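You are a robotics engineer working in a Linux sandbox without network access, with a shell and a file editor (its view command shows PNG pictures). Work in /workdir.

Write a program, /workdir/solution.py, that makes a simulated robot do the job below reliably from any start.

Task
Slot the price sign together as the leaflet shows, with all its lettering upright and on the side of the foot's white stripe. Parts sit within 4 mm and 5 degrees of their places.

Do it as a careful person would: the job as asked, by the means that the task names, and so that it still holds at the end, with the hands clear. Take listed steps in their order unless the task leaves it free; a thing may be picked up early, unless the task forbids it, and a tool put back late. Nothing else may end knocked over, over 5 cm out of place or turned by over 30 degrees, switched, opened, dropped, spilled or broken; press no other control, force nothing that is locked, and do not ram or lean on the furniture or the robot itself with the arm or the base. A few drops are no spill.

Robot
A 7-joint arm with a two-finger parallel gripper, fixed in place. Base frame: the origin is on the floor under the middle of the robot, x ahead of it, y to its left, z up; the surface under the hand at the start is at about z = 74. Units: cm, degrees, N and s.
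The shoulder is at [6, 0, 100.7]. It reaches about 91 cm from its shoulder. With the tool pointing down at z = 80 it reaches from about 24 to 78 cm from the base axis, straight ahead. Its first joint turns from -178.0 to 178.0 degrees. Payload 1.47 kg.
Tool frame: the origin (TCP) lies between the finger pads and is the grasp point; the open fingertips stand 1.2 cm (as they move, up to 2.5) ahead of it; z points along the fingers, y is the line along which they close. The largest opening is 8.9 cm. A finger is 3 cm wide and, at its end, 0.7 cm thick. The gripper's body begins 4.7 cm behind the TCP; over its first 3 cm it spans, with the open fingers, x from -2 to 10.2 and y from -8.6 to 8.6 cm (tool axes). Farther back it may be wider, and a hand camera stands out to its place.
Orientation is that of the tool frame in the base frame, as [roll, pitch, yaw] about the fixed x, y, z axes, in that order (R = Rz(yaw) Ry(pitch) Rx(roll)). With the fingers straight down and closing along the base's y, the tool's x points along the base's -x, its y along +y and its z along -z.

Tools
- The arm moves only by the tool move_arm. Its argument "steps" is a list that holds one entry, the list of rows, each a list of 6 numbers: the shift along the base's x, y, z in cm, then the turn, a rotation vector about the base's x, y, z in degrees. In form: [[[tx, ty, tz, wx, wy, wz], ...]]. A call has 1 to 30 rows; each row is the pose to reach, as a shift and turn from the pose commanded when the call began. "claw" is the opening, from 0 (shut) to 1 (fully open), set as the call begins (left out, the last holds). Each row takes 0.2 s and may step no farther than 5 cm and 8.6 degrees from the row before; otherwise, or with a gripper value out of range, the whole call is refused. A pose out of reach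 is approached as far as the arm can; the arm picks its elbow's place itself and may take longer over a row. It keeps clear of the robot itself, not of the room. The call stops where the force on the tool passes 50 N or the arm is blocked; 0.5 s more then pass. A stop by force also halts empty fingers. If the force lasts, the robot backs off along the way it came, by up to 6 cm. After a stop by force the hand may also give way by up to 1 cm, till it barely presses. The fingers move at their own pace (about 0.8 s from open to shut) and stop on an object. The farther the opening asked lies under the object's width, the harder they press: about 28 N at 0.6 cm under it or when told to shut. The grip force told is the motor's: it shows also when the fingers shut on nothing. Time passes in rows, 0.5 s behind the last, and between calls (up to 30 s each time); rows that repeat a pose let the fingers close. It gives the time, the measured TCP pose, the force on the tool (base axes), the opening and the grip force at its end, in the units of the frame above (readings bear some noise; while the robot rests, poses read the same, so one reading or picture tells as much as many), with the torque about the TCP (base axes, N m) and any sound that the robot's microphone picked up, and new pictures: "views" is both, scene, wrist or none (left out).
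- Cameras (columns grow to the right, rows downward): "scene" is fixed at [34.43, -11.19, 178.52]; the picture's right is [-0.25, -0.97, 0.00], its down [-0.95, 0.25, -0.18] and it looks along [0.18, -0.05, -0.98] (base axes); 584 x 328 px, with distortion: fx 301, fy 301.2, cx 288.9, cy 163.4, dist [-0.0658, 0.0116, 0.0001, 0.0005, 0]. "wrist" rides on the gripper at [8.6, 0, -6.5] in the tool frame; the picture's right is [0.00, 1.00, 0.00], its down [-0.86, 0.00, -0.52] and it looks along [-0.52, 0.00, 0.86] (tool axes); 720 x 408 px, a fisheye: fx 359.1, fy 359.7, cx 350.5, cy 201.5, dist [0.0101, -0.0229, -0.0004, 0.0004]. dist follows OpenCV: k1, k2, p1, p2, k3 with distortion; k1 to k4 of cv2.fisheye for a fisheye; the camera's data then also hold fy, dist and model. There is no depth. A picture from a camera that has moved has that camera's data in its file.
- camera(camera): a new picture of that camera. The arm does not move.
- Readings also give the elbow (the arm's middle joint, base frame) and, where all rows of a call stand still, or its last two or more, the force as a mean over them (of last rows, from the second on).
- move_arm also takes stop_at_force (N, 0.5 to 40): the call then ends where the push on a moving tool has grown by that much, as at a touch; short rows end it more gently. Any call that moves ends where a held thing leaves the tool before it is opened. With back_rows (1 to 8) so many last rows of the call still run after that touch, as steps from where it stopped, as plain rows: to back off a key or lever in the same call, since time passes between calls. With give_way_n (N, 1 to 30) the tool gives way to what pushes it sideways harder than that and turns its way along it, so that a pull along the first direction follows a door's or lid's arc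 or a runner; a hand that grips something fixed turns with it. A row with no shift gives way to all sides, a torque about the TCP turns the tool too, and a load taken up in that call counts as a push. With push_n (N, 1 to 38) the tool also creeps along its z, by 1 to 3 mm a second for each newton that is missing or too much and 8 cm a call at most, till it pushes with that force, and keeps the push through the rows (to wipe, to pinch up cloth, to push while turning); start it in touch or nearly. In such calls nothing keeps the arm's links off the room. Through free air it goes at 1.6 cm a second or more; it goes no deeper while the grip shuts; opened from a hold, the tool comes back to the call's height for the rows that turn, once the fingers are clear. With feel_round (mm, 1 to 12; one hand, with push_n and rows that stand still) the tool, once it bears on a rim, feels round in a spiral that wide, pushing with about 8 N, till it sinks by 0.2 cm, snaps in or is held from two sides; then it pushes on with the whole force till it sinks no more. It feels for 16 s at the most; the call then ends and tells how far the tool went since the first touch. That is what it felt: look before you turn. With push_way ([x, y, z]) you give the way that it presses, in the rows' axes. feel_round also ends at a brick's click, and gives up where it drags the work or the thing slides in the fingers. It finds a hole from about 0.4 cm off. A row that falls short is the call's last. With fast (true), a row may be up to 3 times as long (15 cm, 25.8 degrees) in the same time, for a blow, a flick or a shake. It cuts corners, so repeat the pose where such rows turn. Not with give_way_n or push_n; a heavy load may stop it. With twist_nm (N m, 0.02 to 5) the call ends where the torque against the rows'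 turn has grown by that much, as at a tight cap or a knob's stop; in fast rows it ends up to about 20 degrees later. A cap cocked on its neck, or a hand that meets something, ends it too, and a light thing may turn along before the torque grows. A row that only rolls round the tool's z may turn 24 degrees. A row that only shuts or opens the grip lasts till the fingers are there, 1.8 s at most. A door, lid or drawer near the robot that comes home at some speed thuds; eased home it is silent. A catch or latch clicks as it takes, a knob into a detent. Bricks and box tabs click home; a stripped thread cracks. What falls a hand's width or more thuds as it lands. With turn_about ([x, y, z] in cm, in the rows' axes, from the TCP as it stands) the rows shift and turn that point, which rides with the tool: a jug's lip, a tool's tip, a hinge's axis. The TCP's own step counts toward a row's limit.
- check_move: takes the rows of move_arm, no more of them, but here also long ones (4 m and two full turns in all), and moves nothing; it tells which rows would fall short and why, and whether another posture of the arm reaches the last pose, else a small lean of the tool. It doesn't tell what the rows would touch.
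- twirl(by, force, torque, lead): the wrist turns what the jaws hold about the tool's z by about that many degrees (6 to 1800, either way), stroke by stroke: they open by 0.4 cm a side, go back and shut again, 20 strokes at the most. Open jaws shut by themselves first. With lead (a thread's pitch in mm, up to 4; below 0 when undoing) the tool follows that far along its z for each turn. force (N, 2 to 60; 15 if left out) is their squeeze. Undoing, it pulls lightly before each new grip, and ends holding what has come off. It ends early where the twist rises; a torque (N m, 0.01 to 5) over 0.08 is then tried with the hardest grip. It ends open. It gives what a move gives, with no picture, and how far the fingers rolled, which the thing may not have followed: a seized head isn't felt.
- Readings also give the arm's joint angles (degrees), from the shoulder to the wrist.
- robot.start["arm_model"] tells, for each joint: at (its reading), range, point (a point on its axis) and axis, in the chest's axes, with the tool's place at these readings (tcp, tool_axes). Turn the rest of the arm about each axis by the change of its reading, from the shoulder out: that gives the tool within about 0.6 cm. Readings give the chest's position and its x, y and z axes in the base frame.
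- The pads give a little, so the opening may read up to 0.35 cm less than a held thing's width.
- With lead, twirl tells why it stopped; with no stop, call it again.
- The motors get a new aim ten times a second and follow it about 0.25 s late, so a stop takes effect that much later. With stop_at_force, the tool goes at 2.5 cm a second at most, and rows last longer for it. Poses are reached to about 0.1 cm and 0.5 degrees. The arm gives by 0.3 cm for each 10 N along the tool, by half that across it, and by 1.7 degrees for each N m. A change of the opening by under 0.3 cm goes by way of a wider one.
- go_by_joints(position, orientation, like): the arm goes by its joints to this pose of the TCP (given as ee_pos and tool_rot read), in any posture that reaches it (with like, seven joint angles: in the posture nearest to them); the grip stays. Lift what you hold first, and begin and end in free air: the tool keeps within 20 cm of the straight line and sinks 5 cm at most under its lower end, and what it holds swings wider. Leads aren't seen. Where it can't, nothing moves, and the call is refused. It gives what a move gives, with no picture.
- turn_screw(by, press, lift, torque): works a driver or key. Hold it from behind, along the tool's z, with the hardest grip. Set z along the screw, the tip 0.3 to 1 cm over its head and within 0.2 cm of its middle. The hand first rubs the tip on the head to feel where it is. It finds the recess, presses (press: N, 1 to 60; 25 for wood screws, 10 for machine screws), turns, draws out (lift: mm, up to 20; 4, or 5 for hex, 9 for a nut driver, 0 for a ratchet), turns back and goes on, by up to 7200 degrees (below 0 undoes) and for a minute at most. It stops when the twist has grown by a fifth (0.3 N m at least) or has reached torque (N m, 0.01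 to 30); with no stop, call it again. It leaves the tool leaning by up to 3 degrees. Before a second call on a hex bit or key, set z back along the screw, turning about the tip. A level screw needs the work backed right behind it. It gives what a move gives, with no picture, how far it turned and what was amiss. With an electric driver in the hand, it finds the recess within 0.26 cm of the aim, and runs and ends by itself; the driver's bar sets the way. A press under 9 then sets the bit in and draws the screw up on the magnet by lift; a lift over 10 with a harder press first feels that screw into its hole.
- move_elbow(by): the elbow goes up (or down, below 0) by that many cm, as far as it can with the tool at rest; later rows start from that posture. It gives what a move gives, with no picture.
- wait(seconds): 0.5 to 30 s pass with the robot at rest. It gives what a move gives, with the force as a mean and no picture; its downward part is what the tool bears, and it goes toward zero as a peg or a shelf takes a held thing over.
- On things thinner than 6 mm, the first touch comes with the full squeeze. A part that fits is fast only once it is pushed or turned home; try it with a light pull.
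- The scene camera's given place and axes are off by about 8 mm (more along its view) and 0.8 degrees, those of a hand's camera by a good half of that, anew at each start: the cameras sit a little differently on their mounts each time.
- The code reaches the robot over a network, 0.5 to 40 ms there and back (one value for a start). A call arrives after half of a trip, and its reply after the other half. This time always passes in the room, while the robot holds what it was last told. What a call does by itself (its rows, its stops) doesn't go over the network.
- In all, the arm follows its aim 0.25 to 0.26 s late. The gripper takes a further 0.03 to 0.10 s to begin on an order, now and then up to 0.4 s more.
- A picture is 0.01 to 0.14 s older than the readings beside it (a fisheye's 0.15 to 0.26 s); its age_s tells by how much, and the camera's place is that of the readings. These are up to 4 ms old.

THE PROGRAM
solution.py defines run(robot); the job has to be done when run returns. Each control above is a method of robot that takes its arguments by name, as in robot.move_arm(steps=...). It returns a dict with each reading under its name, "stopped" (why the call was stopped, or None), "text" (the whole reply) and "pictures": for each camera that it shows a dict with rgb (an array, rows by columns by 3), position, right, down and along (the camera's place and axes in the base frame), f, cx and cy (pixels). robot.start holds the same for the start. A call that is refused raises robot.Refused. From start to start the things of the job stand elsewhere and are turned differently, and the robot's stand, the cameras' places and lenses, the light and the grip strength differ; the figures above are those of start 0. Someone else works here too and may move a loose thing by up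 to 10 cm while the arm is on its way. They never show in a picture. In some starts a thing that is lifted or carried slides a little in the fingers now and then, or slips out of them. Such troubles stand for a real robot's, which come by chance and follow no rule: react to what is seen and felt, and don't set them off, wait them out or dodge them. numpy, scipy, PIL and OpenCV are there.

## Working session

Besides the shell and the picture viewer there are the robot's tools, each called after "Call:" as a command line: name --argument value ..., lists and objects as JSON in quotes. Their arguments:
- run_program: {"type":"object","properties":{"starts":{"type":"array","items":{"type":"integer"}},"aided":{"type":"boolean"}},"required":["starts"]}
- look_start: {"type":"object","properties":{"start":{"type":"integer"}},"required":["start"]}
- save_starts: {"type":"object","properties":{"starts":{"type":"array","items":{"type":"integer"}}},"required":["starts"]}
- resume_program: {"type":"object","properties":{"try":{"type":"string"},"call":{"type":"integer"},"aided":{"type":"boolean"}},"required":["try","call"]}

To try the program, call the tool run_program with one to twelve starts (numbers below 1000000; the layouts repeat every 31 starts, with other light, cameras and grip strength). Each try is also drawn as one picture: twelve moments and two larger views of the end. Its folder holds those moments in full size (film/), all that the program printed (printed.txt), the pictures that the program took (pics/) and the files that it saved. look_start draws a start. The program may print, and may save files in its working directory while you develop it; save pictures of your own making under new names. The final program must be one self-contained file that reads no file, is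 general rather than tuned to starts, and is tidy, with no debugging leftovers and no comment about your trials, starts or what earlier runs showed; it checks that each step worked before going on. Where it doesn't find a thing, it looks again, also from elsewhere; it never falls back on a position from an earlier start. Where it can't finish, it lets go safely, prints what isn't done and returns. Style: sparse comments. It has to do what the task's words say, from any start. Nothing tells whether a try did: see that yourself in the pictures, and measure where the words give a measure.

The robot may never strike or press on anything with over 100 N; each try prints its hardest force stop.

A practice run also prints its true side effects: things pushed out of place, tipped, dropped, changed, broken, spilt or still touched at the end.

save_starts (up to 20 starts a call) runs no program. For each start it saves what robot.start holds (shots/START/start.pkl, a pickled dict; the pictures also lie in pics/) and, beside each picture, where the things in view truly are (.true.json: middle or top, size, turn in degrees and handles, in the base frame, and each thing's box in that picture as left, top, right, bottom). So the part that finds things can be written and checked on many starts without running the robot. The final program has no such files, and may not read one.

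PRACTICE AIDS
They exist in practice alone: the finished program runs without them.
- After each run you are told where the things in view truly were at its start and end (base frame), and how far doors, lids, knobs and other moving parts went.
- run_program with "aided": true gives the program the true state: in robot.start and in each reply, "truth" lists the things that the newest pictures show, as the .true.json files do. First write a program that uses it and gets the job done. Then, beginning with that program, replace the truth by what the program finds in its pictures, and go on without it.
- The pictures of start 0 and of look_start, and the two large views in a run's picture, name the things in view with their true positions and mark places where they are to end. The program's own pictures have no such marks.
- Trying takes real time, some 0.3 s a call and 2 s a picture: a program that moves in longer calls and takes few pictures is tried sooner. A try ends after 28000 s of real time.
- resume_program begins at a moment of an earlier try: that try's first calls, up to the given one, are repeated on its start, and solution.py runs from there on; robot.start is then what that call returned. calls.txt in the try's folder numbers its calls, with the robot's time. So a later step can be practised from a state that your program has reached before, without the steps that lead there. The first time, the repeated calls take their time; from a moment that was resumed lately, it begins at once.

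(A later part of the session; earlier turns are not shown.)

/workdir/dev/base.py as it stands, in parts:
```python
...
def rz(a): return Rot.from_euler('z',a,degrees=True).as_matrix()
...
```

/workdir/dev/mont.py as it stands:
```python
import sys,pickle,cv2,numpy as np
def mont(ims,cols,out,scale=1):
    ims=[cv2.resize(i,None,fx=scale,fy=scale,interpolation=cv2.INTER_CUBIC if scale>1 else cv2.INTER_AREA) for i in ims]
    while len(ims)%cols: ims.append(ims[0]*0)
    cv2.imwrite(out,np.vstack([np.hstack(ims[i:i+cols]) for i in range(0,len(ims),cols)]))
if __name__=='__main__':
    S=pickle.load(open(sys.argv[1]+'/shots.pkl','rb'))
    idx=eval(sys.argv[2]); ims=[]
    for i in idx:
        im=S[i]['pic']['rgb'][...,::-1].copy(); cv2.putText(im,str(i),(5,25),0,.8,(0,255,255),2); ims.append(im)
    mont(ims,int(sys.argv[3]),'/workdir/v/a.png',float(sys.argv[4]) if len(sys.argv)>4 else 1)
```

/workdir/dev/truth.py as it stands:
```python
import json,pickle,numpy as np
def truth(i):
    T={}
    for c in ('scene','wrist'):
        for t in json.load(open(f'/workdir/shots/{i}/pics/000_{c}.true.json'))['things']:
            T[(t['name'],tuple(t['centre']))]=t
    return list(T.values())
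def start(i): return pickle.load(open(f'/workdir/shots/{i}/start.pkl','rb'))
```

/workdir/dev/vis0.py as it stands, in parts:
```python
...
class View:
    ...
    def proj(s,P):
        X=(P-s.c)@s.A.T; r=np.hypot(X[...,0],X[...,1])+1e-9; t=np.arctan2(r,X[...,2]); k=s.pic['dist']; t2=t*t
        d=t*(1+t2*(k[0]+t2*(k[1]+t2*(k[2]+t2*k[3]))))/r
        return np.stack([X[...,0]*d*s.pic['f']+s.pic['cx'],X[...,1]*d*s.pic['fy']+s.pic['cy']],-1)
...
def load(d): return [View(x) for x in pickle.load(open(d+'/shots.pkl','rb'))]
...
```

View /workdir/v/a.png

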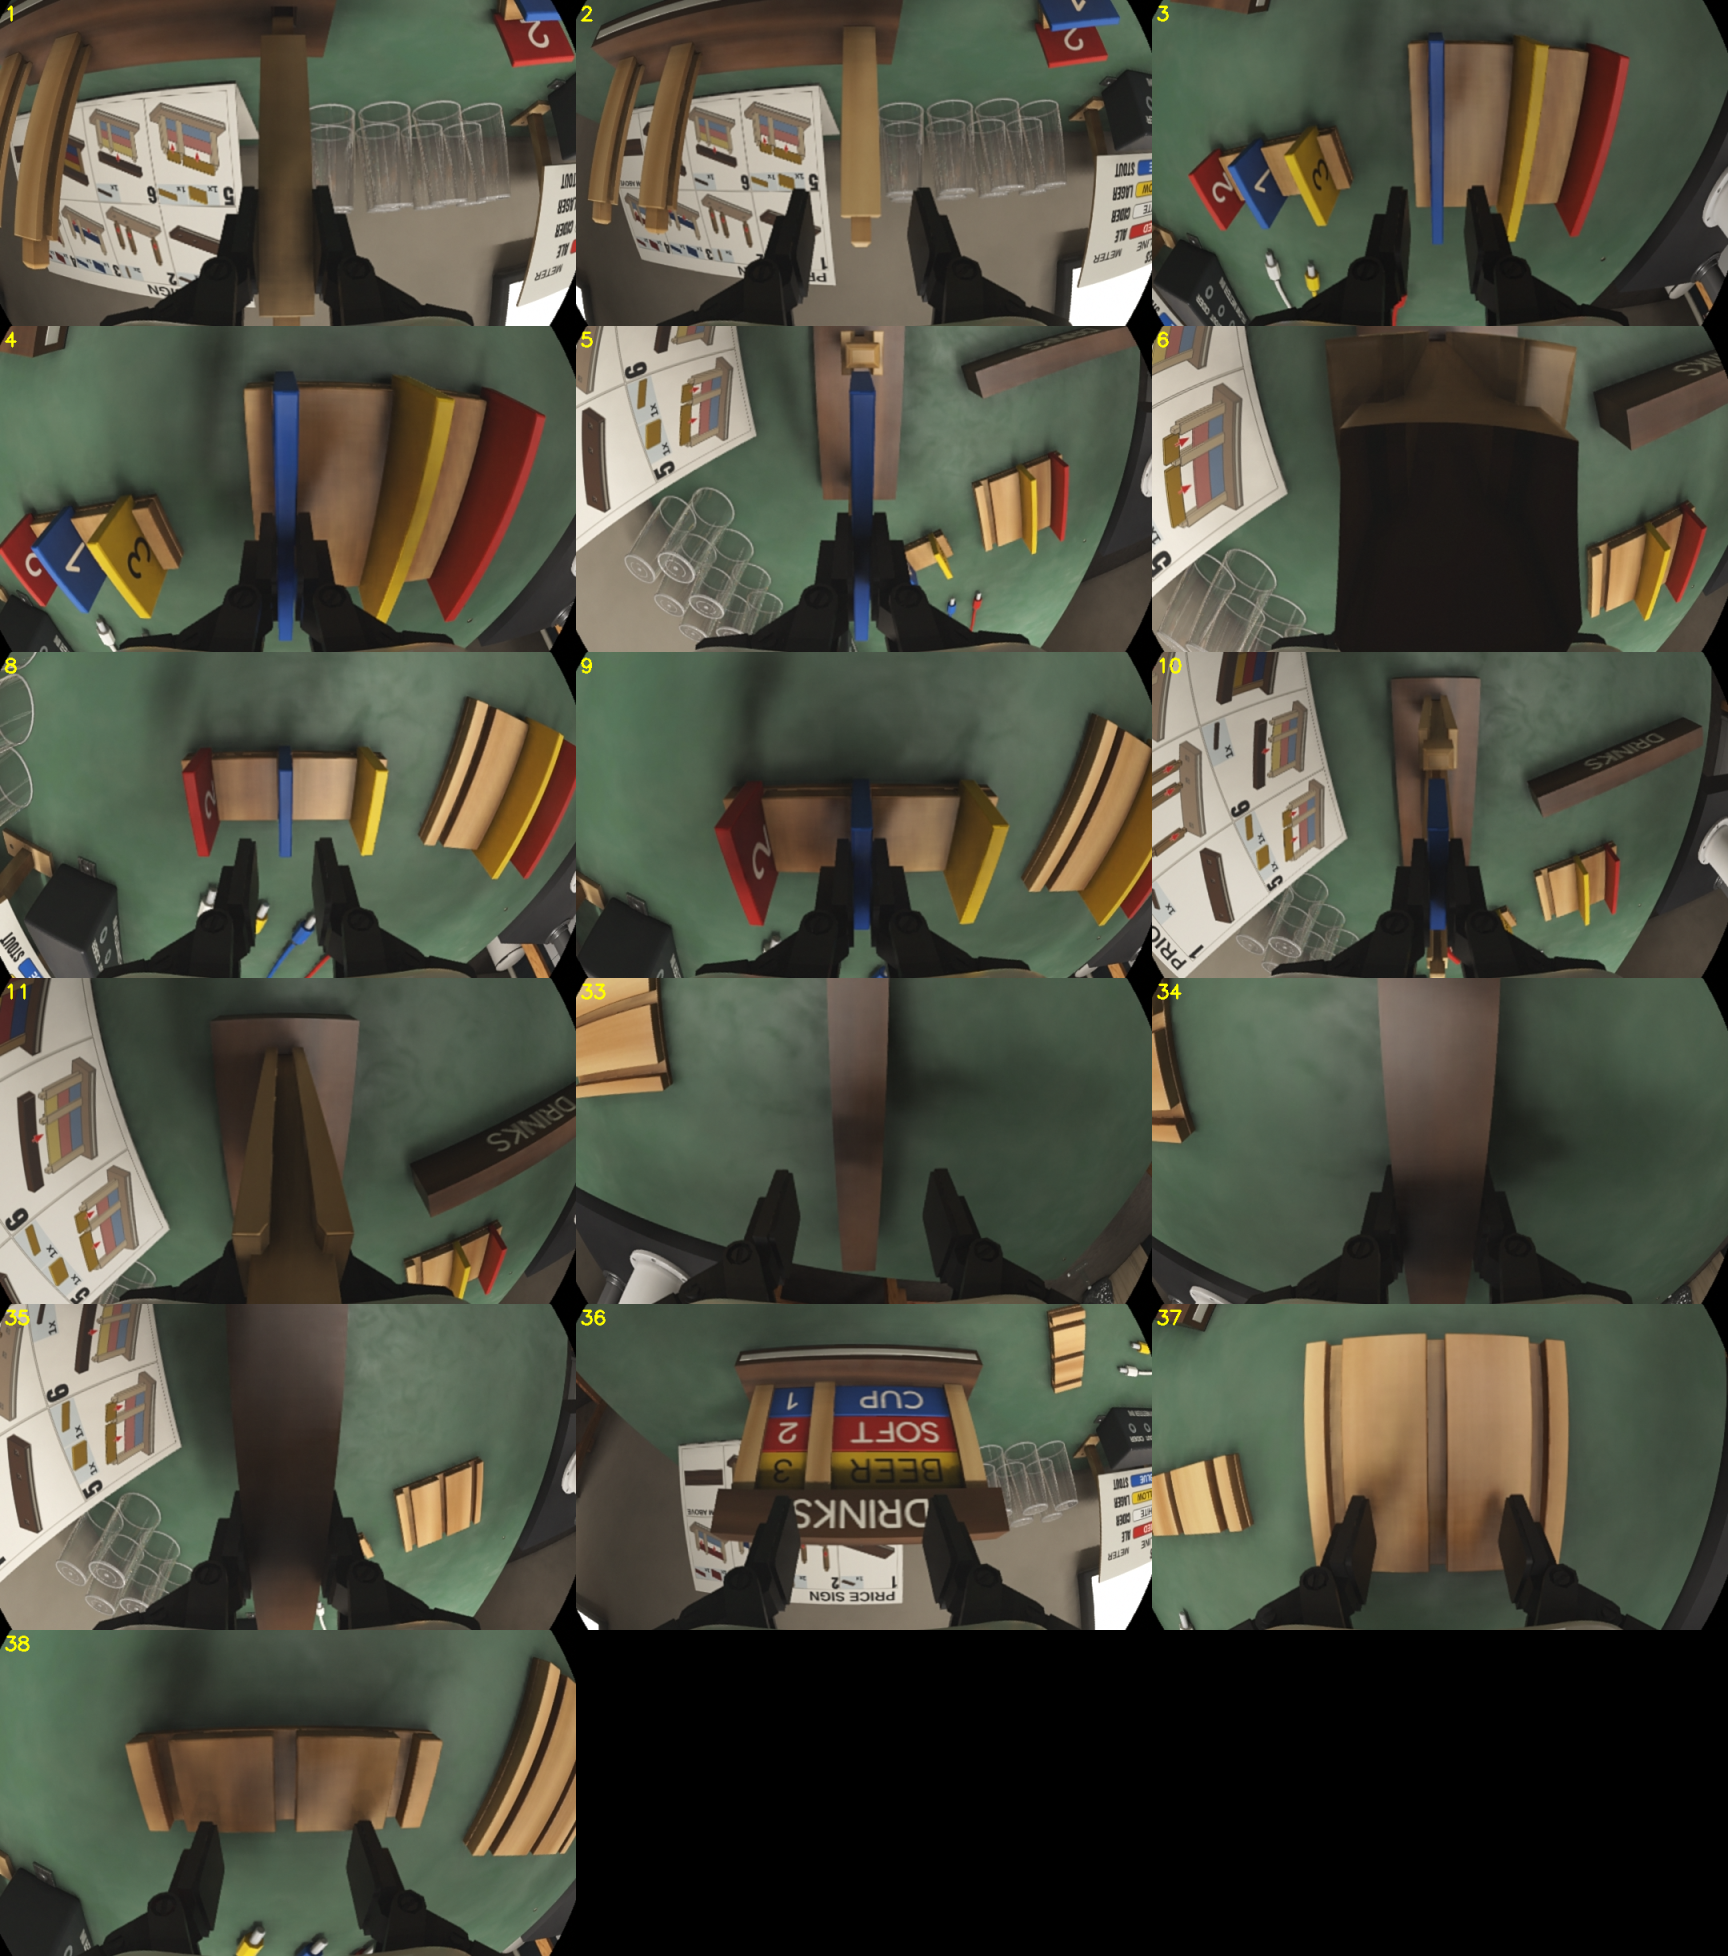

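```bash
cd /workdir
cat > dev/c1.py <<'EOF'
from vis0 import *
from truth import *
for i in range(31):
    s=start(i); v=View(dict(pic=s['pictures']['wrist'],p=0,R=0,w=0))
    im=cv2.blur(v.img,(3,3))+4
    a=np.log(im[...,0]/im[...,1]); b=np.log(im[...,2]/im[...,1]); l=np.log(im[...,1])
    g=np.stack(np.meshgrid(np.arange(30,75,1.),np.arange(-50,30,1.),[74.]),-1).reshape(-1,3)
    def smp(P):
        u=v.proj(P).round().astype(int); ok=(u[:,0]>40)&(u[:,0]<680)&(u[:,1]>=0)&(u[:,1]<250); u=u[ok]
        return np.c_[a[u[:,1],u[:,0]],b[u[:,1],u[:,0]],l[u[:,1],u[:,0]]]
    t=smp(g); m=np.median(t,0); t=t[t[:,0]<m[0]+.25]
    out=f'{i:2d} tab {m.round(2)} a5/98 {(np.percentile(t[:,0],[5,98])-m[0]).round(2)}'
    for key,dz,ax in (('foot',1.4,0),('header',2.25,0),('upright',1.1,1)):
        S=[smp(np.array(T['centre'])+[0,0,dz]+np.linspace(-5,5,20)[:,None]*rz(T['yaw'])[:,ax]) for T in truth(i) if key in T['name']]
        S=np.vstack(S)
        if len(S)>5: out+=f' {key[:2]} {(np.median(S,0)-m).round(2)}'
    print(out)
EOF
cd dev; python3 c1.py
```

```text
 0 tab [-0.17 -0.21  4.78] a5/98 [-0.05  0.19] he [ 0.4   0.04 -0.25] up [ 0.34 -0.16  0.23]
 1 tab [-0.15 -0.24  4.71] a5/98 [-0.08  0.21] fo [ 0.46 -0.06 -0.33] he [ 0.43 -0.   -0.24] up [ 0.35 -0.19  0.42]
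 2 tab [-0.14 -0.21  4.77] a5/98 [-0.06  0.2 ] he [ 0.5  -0.06 -0.45] up [ 0.31 -0.17  0.38]
 3 tab [-0.13 -0.27  4.67] a5/98 [-0.06  0.22] he [ 0.47 -0.03 -0.26] up [ 0.28 -0.11  0.29]
 4 tab [-0.18 -0.21  4.52] a5/98 [-0.05  0.17] he [ 0.47 -0.02 -0.33] up [ 0.38 -0.17  0.5 ]
 5 tab [-0.1  -0.19  4.9 ] a5/98 [-0.05  0.23] fo [ 0.42 -0.11 -0.12] he [0.33 0.02 0.02] up [ 0.24 -0.14  0.36]
 6 tab [-0.1  -0.27  4.66] a5/98 [-0.06  0.21] he [ 0.45 -0.02 -0.23] up [ 0.38 -0.23  0.3 ]
 7 tab [-0.14 -0.22  4.61] a5/98 [-0.05  0.21] he [ 0.39  0.04 -0.1 ] up [ 0.33 -0.17  0.41]
 8 tab [-0.19 -0.17  4.71] a5/98 [-0.03  0.11] he [ 0.52 -0.07 -0.3 ]
 9 tab [-0.09 -0.25  4.87] a5/98 [-0.06  0.21] fo [ 0.49 -0.11 -0.24] he [ 0.4  -0.01 -0.12] up [ 0.31 -0.17  0.35]
10 tab [-0.16 -0.15  4.97] a5/98 [-0.06  0.22]
11 tab [-0.24 -0.17  4.67] a5/98 [-0.03  0.05]
12 tab [-0.12 -0.24  4.85] a5/98 [-0.04  0.21] he [ 0.38  0.   -0.11] up [ 0.28 -0.19  0.4 ]
13 tab [-0.12 -0.18  4.7 ] a5/98 [-0.06  0.2 ] he [0.29 0.1  0.12] up [ 0.31 -0.18  0.3 ]
14 tab [-0.11 -0.26  4.39] a5/98 [-0.1   0.23] fo [ 0.48 -0.06 -0.31] he [ 0.46 -0.06 -0.2 ] up [ 0.3  -0.15  0.37]
15 tab [-0.1  -0.27  4.67] a5/98 [-0.05  0.2 ] he [ 0.43  0.02 -0.64] up [ 0.35 -0.2   0.33]
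16 tab [-0.13 -0.22  4.73] a5/98 [-0.06  0.16] he [ 0.48 -0.04 -0.33]
17 tab [-0.17 -0.16  4.8 ] a5/98 [-0.05  0.21] fo [ 0.48 -0.09 -0.3 ] he [ 0.38  0.03 -0.17] up [ 0.32 -0.17  0.32]
18 tab [-0.2  -0.17  4.99] a5/98 [-0.05  0.23] he [ 0.41 -0.07 -0.16]
19 tab [-0.16 -0.2   4.81] a5/98 [-0.07  0.15] he [ 0.46 -0.03 -0.36]
20 tab [-0.16 -0.2   4.51] a5/98 [-0.06  0.21] he [ 0.44 -0.01 -0.28] up [ 0.35 -0.16  0.42]
21 tab [-0.19 -0.2   4.94] a5/98 [-0.03  0.06]
22 tab [-0.17 -0.21  4.58] a5/98 [-0.06  0.17] fo [ 0.48 -0.05 -0.4 ] up [ 0.35 -0.17  0.46]
23 tab [-0.14 -0.21  4.49] a5/98 [-0.06  0.21] fo [ 0.47 -0.07 -0.3 ] he [ 0.46 -0.04 -0.28] up [ 0.36 -0.21  0.55]
24 tab [-0.15 -0.18  5.02] a5/98 [-0.04  0.21] he [ 0.41 -0.08 -0.18]
25 tab [-0.11 -0.21  4.94] a5/98 [-0.05  0.22] fo [ 0.44 -0.08 -0.3 ] he [0.3  0.08 0.02] up [ 0.28 -0.18  0.3 ]
26 tab [-0.14 -0.17  5.1 ] a5/98 [-0.04  0.2 ] he [ 0.4  -0.07 -0.29]
27 tab [-0.1  -0.26  4.42] a5/98 [-0.04  0.22] he [0.39 0.03 0.16] up [ 0.32 -0.13  0.66]
28 tab [-0.18 -0.18  4.57] a5/98 [-0.05  0.14] fo [ 0.51 -0.08 -0.28]
29 tab [-0.17 -0.17  4.67] a5/98 [-0.06  0.19] fo [ 0.48 -0.06 -0.35] he [ 0.4   0.03 -0.12] up [ 0.38 -0.19  0.38]
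30 tab [-0.08 -0.24  4.99] a5/98 [-0.04  0.22] fo [ 0.43 -0.08 -0.34] he [ 0.42 -0.12 -0.12] up [ 0.22 -0.09  0.37]
```

```bash
cd /workdir; mkdir -p src; cat > src/a_geom.py <<'EOF'
"""Slot the price sign together: uprights, then blue, red and yellow slats, then the header.

Parts are found with the wrist camera by fitting their edges. Poses are 4x4 matrices in cm.
A part's x runs along the sign, its z is up and its lettering (or stripe) faces its -y.
"""
import itertools

import cv2
import numpy as np
from numpy.linalg import inv, norm
from scipy.spatial.transform import Rotation


class Trouble(Exception):
    """A step did not work out."""


def shift(x=0.0, y=0.0, z=0.0):
    pose = np.eye(4)
    pose[:3, 3] = x, y, z
    return pose


def spin(vector):
    pose = np.eye(4)
    pose[:3, :3] = Rotation.from_rotvec(vector, degrees=True).as_matrix()
    return pose


def turn(axis, degrees):
    return spin(np.eye(3)["xyz".index(axis)] * degrees)


def apply(pose, points):
    return points @ pose[:3, :3].T + pose[:3, 3]


def placed(pose, position):
    pose = pose.copy()
    pose[:3, 3] = position
    return pose


def turn_between(a, b):
    return Rotation.from_matrix(b[:3, :3] @ a[:3, :3].T).as_rotvec(degrees=True)


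def apart(a, b):
    return norm(a[:3, 3] - b[:3, 3]), norm(turn_between(a, b))


def grid(*axes):
    return np.stack(np.meshgrid(*axes, indexing="ij"), -1).reshape(-1, len(axes))


class Shape:
    """A solid made of boxes (middle, half size), with sample points along its edges."""

    def __init__(self, colour, half, step, tenon=None):
        self.colour, self.half = colour, np.array(half)
        self.boxes = [self.half] + ([np.array(tenon)] if tenon else [])
        samples = []
        for box, axis, a, b in itertools.product(self.boxes, range(3), (-1, 1), (-1, 1)):
            along, one, two = np.roll(np.eye(3), -axis, 0)
            count = max(2, int(2 * box[axis] / step))
            for s in np.linspace(0.15 - box[axis], box[axis] - 0.15, count):
                point = along * s + (one * a + two * b) * box
                if tenon and box is self.half and axis == 1 and abs(s) < 0.65:
                    continue
                if box is not self.half and not half[2] + 0.1 < abs(point[2]) < box[2] - 0.3:
                    continue
                samples.append([point, along, one * a, two * b])
        self.edges = np.array(samples)
        self.corners = np.vstack([grid(*[(-h, h) for h in box]) for box in self.boxes])


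FOOT = Shape("wood", (14.5, 4.5, 1.4), 0.5)
UPRIGHT = Shape("wood", (1.2, 1.1, 7.0), 0.25, tenon=(0.6, 0.8, 8.9))
HEADER = Shape("wood", (14.0, 1.5, 2.25), 0.4)
SLAT_HALVES = {"name": (7.05, 0.4, 2.3), "price": (3.05, 0.4, 2.3)}
REST_HALVES = {"name": (6.45, 7.2, 0.8), "price": (2.45, 7.2, 0.8)}
SLOT_PITCH, SLOT_FLOOR = 5.5, 0.6
MORTISES = (4.0, 11.5, -11.5)
BAYS = {"name": -3.75, "price": 7.75}
ROWS = ("blue", "red", "yellow")
TENON = 1.9
TABLE = 74.0
DOWN = turn("y", 180)
LENS = np.array([8.6, 0.0, -6.5])


def finger_reach(opening):
    return 1.2 + 1.3 * np.sqrt(max(0.0, 1 - (opening / 8.9) ** 2))


def finger_boxes(tool, opening):
    tip, boxes = finger_reach(opening), []
    for side in (-1, 1):
        boxes.append((tool @ shift(0, side * (opening / 2 + 0.6), tip / 2 - 1.4), (1.65, 0.6, tip / 2 + 1.6)))
        boxes.append((tool @ shift(0, side * (opening / 2 + 1.7), -3.9), (1.9, 1.6, 3.1)))
    return boxes + [(tool @ shift(0, 0, -7.2), (2.4, 8.0, 2.8))]
EOF
cat > src/b_view.py <<'EOF'


class Camera:
    """What is learnt about the wrist camera and the table: mount error, colour cast, height."""

    def __init__(self):
        self.mount = np.eye(4)
        self.table = TABLE
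        self.cast = None


class View:
    def __init__(self, camera, picture, tool, opening):
        self.camera, self.tool, self.opening = camera, tool, opening
        self.rgb = picture["rgb"].astype(np.float32)
        self.nominal = shift(*picture["position"])
        axes = np.array([picture["right"], picture["down"], picture["along"]]).T
        self.nominal[:3, :3] = Rotation.from_matrix(axes).as_matrix()
        self.focal = np.array([picture["f"], picture["fy"]])
        self.middle = np.array([picture["cx"], picture["cy"]])
        self.distortion = np.r_[picture["dist"][3::-1], 1.0]
        self.maps = {}

    @property
    def pose(self):
        return self.nominal @ self.camera.mount

    def project(self, points):
        local = apply(inv(self.pose), points)
        radius = np.hypot(local[..., 0], local[..., 1]) + 1e-9
        angle = np.arctan2(radius, local[..., 2])
        bent = angle * np.polyval(self.distortion, np.minimum(angle, 1.3) ** 2)
        return local[..., :2] * (bent / radius)[..., None] * self.focal + self.middle

    def slope(self, points, normals):
        """Pixels that an edge moves along its normal for each cm that its point moves."""
        moved = self.project(points[:, None] + np.eye(3) * 0.01) - self.project(points)[:, None]
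        return (moved * normals[:, None]).sum(2) / 0.01

    def sees(self, points, boxes=()):
        pixels = self.project(points)
        size = np.array(self.rgb.shape[1::-1])
        seen = ((pixels > 3) & (pixels < size - 4)).all(1)
        seen &= norm((pixels - self.middle) / self.focal, axis=1) < 0.97
        for pose, half in finger_boxes(self.tool, self.opening) + list(boxes):
            back = inv(pose)
            start = apply(back, points)
            ray = apply(back, self.pose[:3, 3]) - start + 1e-9
            one, two = (-np.array(half) - start) / ray, (np.array(half) - start) / ray
            enter = np.maximum(np.minimum(one, two).max(1), 0)
            leave = np.minimum(np.maximum(one, two).min(1), 1)
            seen &= (leave - enter) * norm(ray, axis=1) < 0.05
        return seen

    def tones(self):
        """Log red/green, log blue/green and log green."""
        if "tones" not in self.maps:
            red, green, blue = cv2.split(np.log(cv2.GaussianBlur(self.rgb, (0, 0), 0.8) + 5))
            self.maps["tones"] = cv2.merge([red - green, blue - green, green])
        return self.maps["tones"]

    def likeness(self, colour):
        if colour not in self.maps:
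            red, blue, _ = cv2.split(self.tones() - self.camera.cast)
            margin = {
                "wood": np.minimum.reduce([(red - 0.6 * blue - 0.15) * 5, (red - 0.13) * 6, (1.0 - red) * 3]),
                "red": (red - 0.85) * 2,
                "yellow": np.minimum((-blue - 0.55) * 2.5, (0.8 - red) * 3),
                "blue": (blue - red - 0.5) * 2,
            }[colour]
            self.maps[colour] = np.clip(0.5 + margin, 0, 1).astype(np.float32)
        return self.maps[colour]

    def sample(self, image, pixels):
        flat = pixels.reshape(-1, 2).astype(np.float32)
        padded = np.resize(flat, (len(flat) // 256 + 1, 256, 2))
        values = cv2.remap(image, padded, None, cv2.INTER_LINEAR, borderMode=cv2.BORDER_REPLICATE)
        return values.reshape(-1, *image.shape[2:])[:len(flat)].reshape(pixels.shape[:-1] + image.shape[2:])

    def colour_at(self, colour, points):
        return self.sample(self.likeness(colour), self.project(points))

    def find_edges(self, shape, pose, radius, boxes, outline):
        """Where the shape's edge samples lie in the picture: by its colour's outline, or by any contrast."""
        edges = shape.edges @ pose[:3, :3].T
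        points = edges[:, 0] + pose[:3, 3]
        sight = self.pose[:3, 3] - points
        facing = (edges[:, 2:] * sight[:, None]).sum(2) / norm(sight, axis=1)[:, None]
        keep = (facing.max(1) > 0.06) & ((facing.min(1) < 0) | (not outline))
        keep[keep] = self.sees(points[keep], list(boxes) + [(pose, box - 0.03) for box in shape.boxes])
        edges, points = edges[keep], points[keep]
        pixels = self.project(points)
        along = self.project(points + edges[:, 1] * 0.05) - pixels
        along /= norm(along, axis=1)[:, None] + 1e-9
        normals = along[:, ::-1] * [1, -1]
        outward = self.project(points + (edges[:, 2] + edges[:, 3]) * 0.05) - pixels
        normals *= np.where((normals * outward).sum(1) < 0, -1, 1)[:, None]

        steps = np.arange(-radius - 1.5, radius + 1.51, 0.5)
        line = pixels[:, None] + normals[:, None] * steps[:, None]
        image = self.likeness(shape.colour) if outline else self.rgb
        profile = sum(self.sample(image, line + along[:, None] * k) for k in (-1.5, 0, 1.5)) / 3
        if outline:
            strength = (profile[:, :-4] - profile[:, 4:]) / 0.15
        else:
            strength = norm(profile[:, :-4] - profile[:, 4:], axis=2) / (4 + 0.04 * profile.mean((1, 2)))[:, None]
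        steps, rows = steps[2:-2], np.arange(len(points))
        peak = (strength[:, 1:-1] >= strength[:, :-2]) & (strength[:, 1:-1] > strength[:, 2:])
        merit = peak * np.sqrt(np.maximum(strength[:, 1:-1], 0)) * np.exp(-0.5 * (steps[1:-1] / radius) ** 2)
        best = merit.argmax(1) + 1
        left, top, right = (strength[rows, best + k] for k in (-1, 0, 1))
        offset = steps[best] + np.clip(0.25 * (left - right) / (left - 2 * top + right - 1e-6), -0.5, 0.5)
        weight = np.clip(top / 3, 0, 1) * (top > 1) * peak[rows, best - 1]
        on_table = points[:, 2] < self.camera.table + 0.3
        return dict(view=self, points=shape.edges[keep, 0], pixels=pixels + normals * offset[:, None],
                    normals=normals, weight=weight, trust=np.where(on_table, 0.25, 1.0))


def misses(found, pose):
    view, points = found["view"], apply(pose, found["points"])
    miss = ((found["pixels"] - view.project(points)) * found["normals"]).sum(1)
    return miss, view.slope(points, found["normals"]), points


def motion_rows(slope, points, frame):
    """Change of each miss for a shift (cm) and turn (degrees) about and along the frame's axes."""
    arm = np.cross(points - frame[:3, 3], slope)
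    return np.hstack([slope @ frame[:3, :3], np.radians(arm @ frame[:3, :3])])


def nudge(change):
    return shift(*change[:3]) @ spin(change[3:])


class Fit:
    """The pose at which rigidly joined shapes best match the edges in some views.

    pieces are (shape, pose in the whole); freedom is the spread allowed for each shift and turn
    in the axes of `axes`; reach is how far (cm) an edge may lie from where it is expected.
    """

    def __init__(self, pieces, pose, views, freedom, reach, boxes=(), axes=None):
        self.pieces, self.views = pieces, views
        frame = placed(np.eye(4) if axes is None else axes, pose[:3, 3])
        freedom = np.array(freedom, float)
        self.free = freedom > 0
        prior = np.diag(1 / np.maximum(freedom, 1e-5) ** 2)
        change, self.pose = np.zeros(6), pose
        for stage in (reach, reach * 0.6, reach * 0.3, 0, 0):
            self.found = []
            for view, (shape, place) in itertools.product(views, pieces):
                others = [(self.pose @ p, box - 0.03) for s, p in pieces if p is not place for box in s.boxes]
                scale = view.focal[0] / norm((self.pose @ place)[:3, 3] - view.pose[:3, 3])
                radius = np.clip(round(stage * scale), 3, 40) if stage else 2
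                found = view.find_edges(shape, self.pose @ place, radius, others + list(boxes), stage > 0)
                found.update(points=apply(place, found["points"]), spread=radius / 3)
                self.found.append(found)
            for _ in range(3):
                matrix, vector = prior.copy(), -prior @ change
                for found in self.found:
                    miss, slope, points = misses(found, self.pose)
                    rows = motion_rows(slope, points, placed(frame, self.pose[:3, 3]))
                    weight = found["weight"] * found["trust"] / (1 + (miss / found["spread"]) ** 2)
                    matrix += rows.T @ (rows * weight[:, None])
                    vector += rows.T @ (miss * weight)
                change += np.linalg.solve(matrix, vector)
                self.pose = frame @ nudge(change) @ inv(frame) @ pose
        self.change, self.doubt = change, np.sqrt(np.diag(inv(matrix)))
        self.judge(frame, boxes)

    def judge(self, frame, boxes):
        """match: the least share, over the part's axes, of expected edges that were met. tint: colour agreement."""
        met, expected, tints = np.zeros(3), np.zeros(3), []
        for found in self.found:
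            miss, slope, _ = misses(found, self.pose)
            share = (slope @ self.pose[:3, :3]) ** 2
            share *= (found["trust"] / (share.sum(1) + 1e-9))[:, None]
            expected += share.sum(0)
            met += share[(abs(miss) < 1.0) & (found["weight"] > 0)].sum(0)
        self.seen = expected.sum()
        self.match = min([met.sum() / (self.seen + 1e-9)] + list(((met + 1) / (expected + 1))[:2]))
        for view, (shape, place) in itertools.product(self.views, self.pieces[:1]):
            pose = self.pose @ place
            inside = apply(pose, shape.half * grid(*[np.linspace(-0.85, 0.85, 7 if h > 2 else 2) * min(1, h / 2)
                                                     for h in shape.half]))
            tints.extend(view.colour_at(shape.colour, inside[view.sees(inside, boxes)]))
        self.tint = float(np.mean(tints)) if tints else 0.0

    @property
    def good(self):
        return self.seen > 25 and self.match > 0.5 and self.tint > 0.55


def calibrate(camera, fits):
    """Adjust the camera's mount, the table's height and the poses of things lying on it, all together."""
    count = 7 + 3 * len(fits)
    prior = np.diag(1 / np.r_[0.6, 0.6, 1.0, 0.6, 0.6, 0.6, 1.0, np.full(count - 7, 50.0)] ** 2)
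    for _ in range(4):
        so_far = np.r_[camera.mount[:3, 3], turn_between(np.eye(4), camera.mount), camera.table - TABLE]
        matrix, vector = prior.copy(), -prior @ np.r_[so_far, np.zeros(count - 7)]
        for i, fit in enumerate(fits):
            for found in fit.found:
                miss, slope, points = misses(found, fit.pose)
                rows = np.zeros((len(miss), count))
                rows[:, :6] = -motion_rows(slope, points, found["view"].pose)
                own = motion_rows(slope, points, shift(*fit.pose[:3, 3]))
                rows[:, 6], rows[:, 7 + 3 * i:10 + 3 * i] = own[:, 2], own[:, [0, 1, 5]]
                weight = found["weight"] * found["trust"] / (1 + (miss / max(0.5, np.median(abs(np.r_[miss, 0])))) ** 2)
                matrix += rows.T @ (rows * weight[:, None])
                vector += rows.T @ (miss * weight)
        change = np.linalg.solve(matrix, vector)
        camera.mount = camera.mount @ nudge(change[:6])
        camera.table += change[6]
        for fit, (x, y, yaw) in zip(fits, change[7:].reshape(-1, 3)):
            fit.pose = placed(turn("z", yaw) @ fit.pose, fit.pose[:3, 3] + [x, y, change[6]])
EOF
cat > dev/lib.py <<'EOF'
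import glob,pickle,sys,os
exec(''.join(open(f).read() for f in sorted(glob.glob('/workdir/src/[a-y]*.py'))))
np.set_printoptions(precision=2,suppress=True,linewidth=170)
def oldviews(d,cam):
    out=[]
    for s in pickle.load(open(d+'/shots.pkl','rb')):
        T=shift(*s['p']); T[:3,:3]=s['R']; out.append(View(cam,s['pic'],T,s['w']))
    return out
def yawof(T): return np.degrees(np.arctan2(T[1,0],T[0,0]))
def draw(v,fits,scale=1):
    im=cv2.resize(np.clip(v.rgb,0,255).astype('u1')[...,::-1],None,fx=scale,fy=scale,interpolation=cv2.INTER_CUBIC).copy()
    for fit in fits:
        for f in fit.found:
            if f['view'] is not v: continue
            m,_,P=misses(f,fit.pose)
            for u,mm,w in zip(v.project(P),m,f['weight']):
                cv2.circle(im,tuple(int(k) for k in np.round((u+.5)*scale-.5)),0 if scale<2 else 1,(0,255,0) if abs(mm)<1 and w>0 else (255,0,255),-1)
    return im
from mont import mont
EOF
cat > dev/t1.py <<'EOF'
from lib import *
import time
cam=Camera(); V=oldviews('../runs/005_start0',cam)[:13]
cam.cast=np.array([-.17,-.21,4.7],'f4')
LIE=turn('x',90)
things=[(FOOT,shift(66.8,-20.2,75.4)@turn('z',-99)),(UPRIGHT,shift(49.3,-37.4,75.1)@turn('z',-68)@LIE),(UPRIGHT,shift(60.4,-46,75.1)@turn('z',-83)@LIE),(UPRIGHT,shift(60,-55.2,75.1)@turn('z',-74)@LIE),(HEADER,shift(41.2,-22.5,76.25)@turn('z',16))]
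for sel,vs in (([0],V[:5]),([0],V),([1],V),(range(5),V)):
    cam.mount=np.eye(4); cam.table=74
    poses=[things[i][1] for i in sel]; t0=time.time()
    for reach in (1.5,.6,.3):
        fits=[]
        for i,p in zip(sel,poses):
            # single view fits give the matches
            f=None; found=[]
            for v in vs:
                g=Fit([(things[i][0],np.eye(4))],p,[v],[2,2,2 if reach>.5 else .05,0,0,3],reach)
                if g.good: found+=g.found; f=g
            f.found=found; f.pose=p; fits.append(f)
        calibrate(cam,fits); poses=[f.pose for f in fits]
        print(reach,[len(f.found) for f in fits],cam.mount[:3,3],turn_between(np.eye(4),cam.mount),round(cam.table,2),[ (f.pose[:2,3],round(yawof(f.pose),2)) for f in fits][:2],round(time.time()-t0,1))
for v in V:
    s=''
    for (sh,_),p in zip(things,poses):
        g=Fit([(sh,np.eye(4))],p,[v],[2,2,0,0,0,3],.6)
        s+=f' | {g.change[[0,1,5]]} {g.seen:3.0f} {g.match:.2f} {g.tint:.2f}'
    print(s)
EOF
cd dev; python3 t1.py
```

```text
1.5 [5] [-0.19  0.34 -1.2 ] [-0.19 -0.04  0.  ] 74.09 [(array([ 66.85, -20.25]), np.float64(-98.69))] 0.6
0.6 [5] [-0.19  0.34 -1.2 ] [-0.19 -0.05  0.03] 74.09 [(array([ 66.85, -20.25]), np.float64(-98.72))] 0.8
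0.3 [5] [-0.18  0.34 -1.21] [-0.2  -0.06  0.04] 74.09 [(array([ 66.86, -20.25]), np.float64(-98.73))] 1.0
1.5 [12] [-0.1   0.34 -1.23] [-0.18 -0.27  0.36] 74.09 [(array([ 66.86, -20.26]), np.float64(-99.09))] 0.9
0.6 [12] [-0.1   0.34 -1.23] [-0.19 -0.27  0.35] 74.09 [(array([ 66.86, -20.26]), np.float64(-99.09))] 1.4
0.3 [12] [-0.1   0.33 -1.23] [-0.19 -0.27  0.35] 74.09 [(array([ 66.86, -20.26]), np.float64(-99.09))] 1.9
1.5 [8] [-0.22  0.34 -1.23] [-0.05 -0.16  0.31] 74.08 [(array([ 49.42, -37.52]), np.float64(-67.57))] 0.5
0.6 [8] [-0.17  0.37 -1.25] [-0.07 -0.18  0.33] 74.11 [(array([ 49.37, -37.49]), np.float64(-67.6))] 0.9
0.3 [10] [-0.17  0.37 -1.25] [-0.06 -0.18  0.33] 74.11 [(array([ 49.37, -37.49]), np.float64(-67.59))] 1.4
1.5 [12, 8, 5, 4, 12] [-0.14  0.34 -1.25] [-0.16 -0.23  0.34] 74.09 [(array([ 66.88, -20.25]), np.float64(-99.06)), (array([ 49.36, -37.49]), np.float64(-67.64))] 2.2
0.6 [12, 8, 5, 4, 10] [-0.13  0.36 -1.26] [-0.14 -0.24  0.35] 74.1 [(array([ 66.88, -20.25]), np.float64(-99.07)), (array([ 49.35, -37.49]), np.float64(-67.64))] 4.6
0.3 [12, 10, 5, 4, 10] [-0.15  0.35 -1.26] [-0.15 -0.22  0.35] 74.1 [(array([ 66.88, -20.25]), np.float64(-99.06)), (array([ 49.36, -37.49]), np.float64(-67.61))] 6.9
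 | [-0.01 -0.05 -0.03] 128 1.00 1.00 | [0. 0. 0.]   0 0.00 0.00 | [0. 0. 0.]   0 0.00 0.00 | [0. 0. 0.]   0 0.00 0.00 | [-0.   -0.02 -0.05] 130 0.94 0.99
 | [-0.01 -0.03 -0.02] 125 0.84 0.99 | [0. 0. 0.]   0 0.00 0.00 | [0. 0. 0.]   0 0.00 0.00 | [0. 0. 0.]   0 0.00 0.00 | [-0.01 -0.01 -0.04]  65 0.72 0.99
 | [ 0. -0. -0.] 135 1.00 0.98 | [-0.02 -0.01 -0.01] 178 0.88 1.00 | [-0.04 -0.02  0.1 ]  75 0.91 1.00 | [0. 0. 0.]   0 0.00 0.00 | [-0.01  0.02 -0.  ]  32 0.81 0.00
 | [-0.01  0.02 -0.03] 164 0.91 0.98 | [-0.6  -0.58  0.16]  27 0.43 1.00 | [-0.02 -0.02  0.07] 185 0.96 1.00 | [-0.59 -0.12  0.07] 108 0.76 1.00 | [-0.    0.07 -0.07] 105 0.87 0.98
 | [ 0.    0.   -0.04] 175 0.94 0.99 | [-0.01 -0.    0.11]  35 0.96 1.00 | [-0.02 -0.05  0.05] 178 0.95 1.00 | [-1.1  -0.32 -0.07]  73 0.69 1.00 | [-0.03  0.07 -0.1 ] 150 0.86 0.95
 | [ 0.   -0.01  0.02]  69 1.00 0.98 | [-0.01  0.05 -0.41]  53 0.96 1.00 | [0. 0. 0.]   0 0.00 0.00 | [0. 0. 0.]   0 0.00 0.00 | [0.01 0.01 0.  ]  45 1.00 0.97
 | [0.01 0.   0.01] 105 0.98 1.00 | [0.01 0.   0.03] 177 0.99 1.00 | [0. 0. 0.]   0 0.00 0.00 | [0. 0. 0.]   0 0.00 0.00 | [-0.   -0.    0.02]  16 1.00 0.94
 | [0.01 0.01 0.01]  89 0.98 0.98 | [-0.52 -0.21  0.05] 181 0.78 1.00 | [0. 0. 0.]   0 0.00 0.00 | [0. 0. 0.]   0 0.00 0.00 | [ 0.05 -0.01 -0.16] 104 0.99 0.94
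 | [-0.03 -0.05  0.02]  97 0.94 0.93 | [ 0.02 -0.01 -0.  ] 175 0.99 1.00 | [0. 0. 0.]   0 0.00 0.00 | [0. 0. 0.]   0 0.00 0.00 | [ 0.07 -0.04 -0.06] 120 0.95 0.87
 | [-0.02 -0.    0.01]  23 1.00 0.82 | [-0.02  0.01  0.02] 105 1.00 1.00 | [-0.    0.02  0.04] 122 0.99 1.00 | [0. 0. 0.]   0 0.00 0.00 | [ 0.01 -0.04  0.09]  83 0.88 0.92
 | [-0.02 -0.    0.09]  78 0.88 0.97 | [-0.01 -0.    0.01] 154 0.96 1.00 | [ 0.01 -0.06 -0.33]  22 0.96 1.00 | [0. 0. 0.]   0 0.00 0.00 | [0. 0. 0.]   0 0.00 0.00
 | [-0.1  -0.02  0.18] 138 0.84 0.93 | [-0.02 -0.01 -0.08] 155 0.74 1.00 | [0.21 0.01 0.02]   3 0.92 0.00 | [ 0.06 -0.1  -0.69] 102 1.00 1.00 | [-0.82 -0.3  -0.14]  46 0.98 0.86
 | [-0.05  0.    0.16]  58 1.00 0.90 | [-0.   -0.01  0.13] 154 1.00 1.00 | [ 0.04 -0.    0.15] 184 0.91 1.00 | [0.04 0.01 0.03] 177 0.91 1.00 | [-0.03 -0.01 -0.13] 136 1.00 0.96
```

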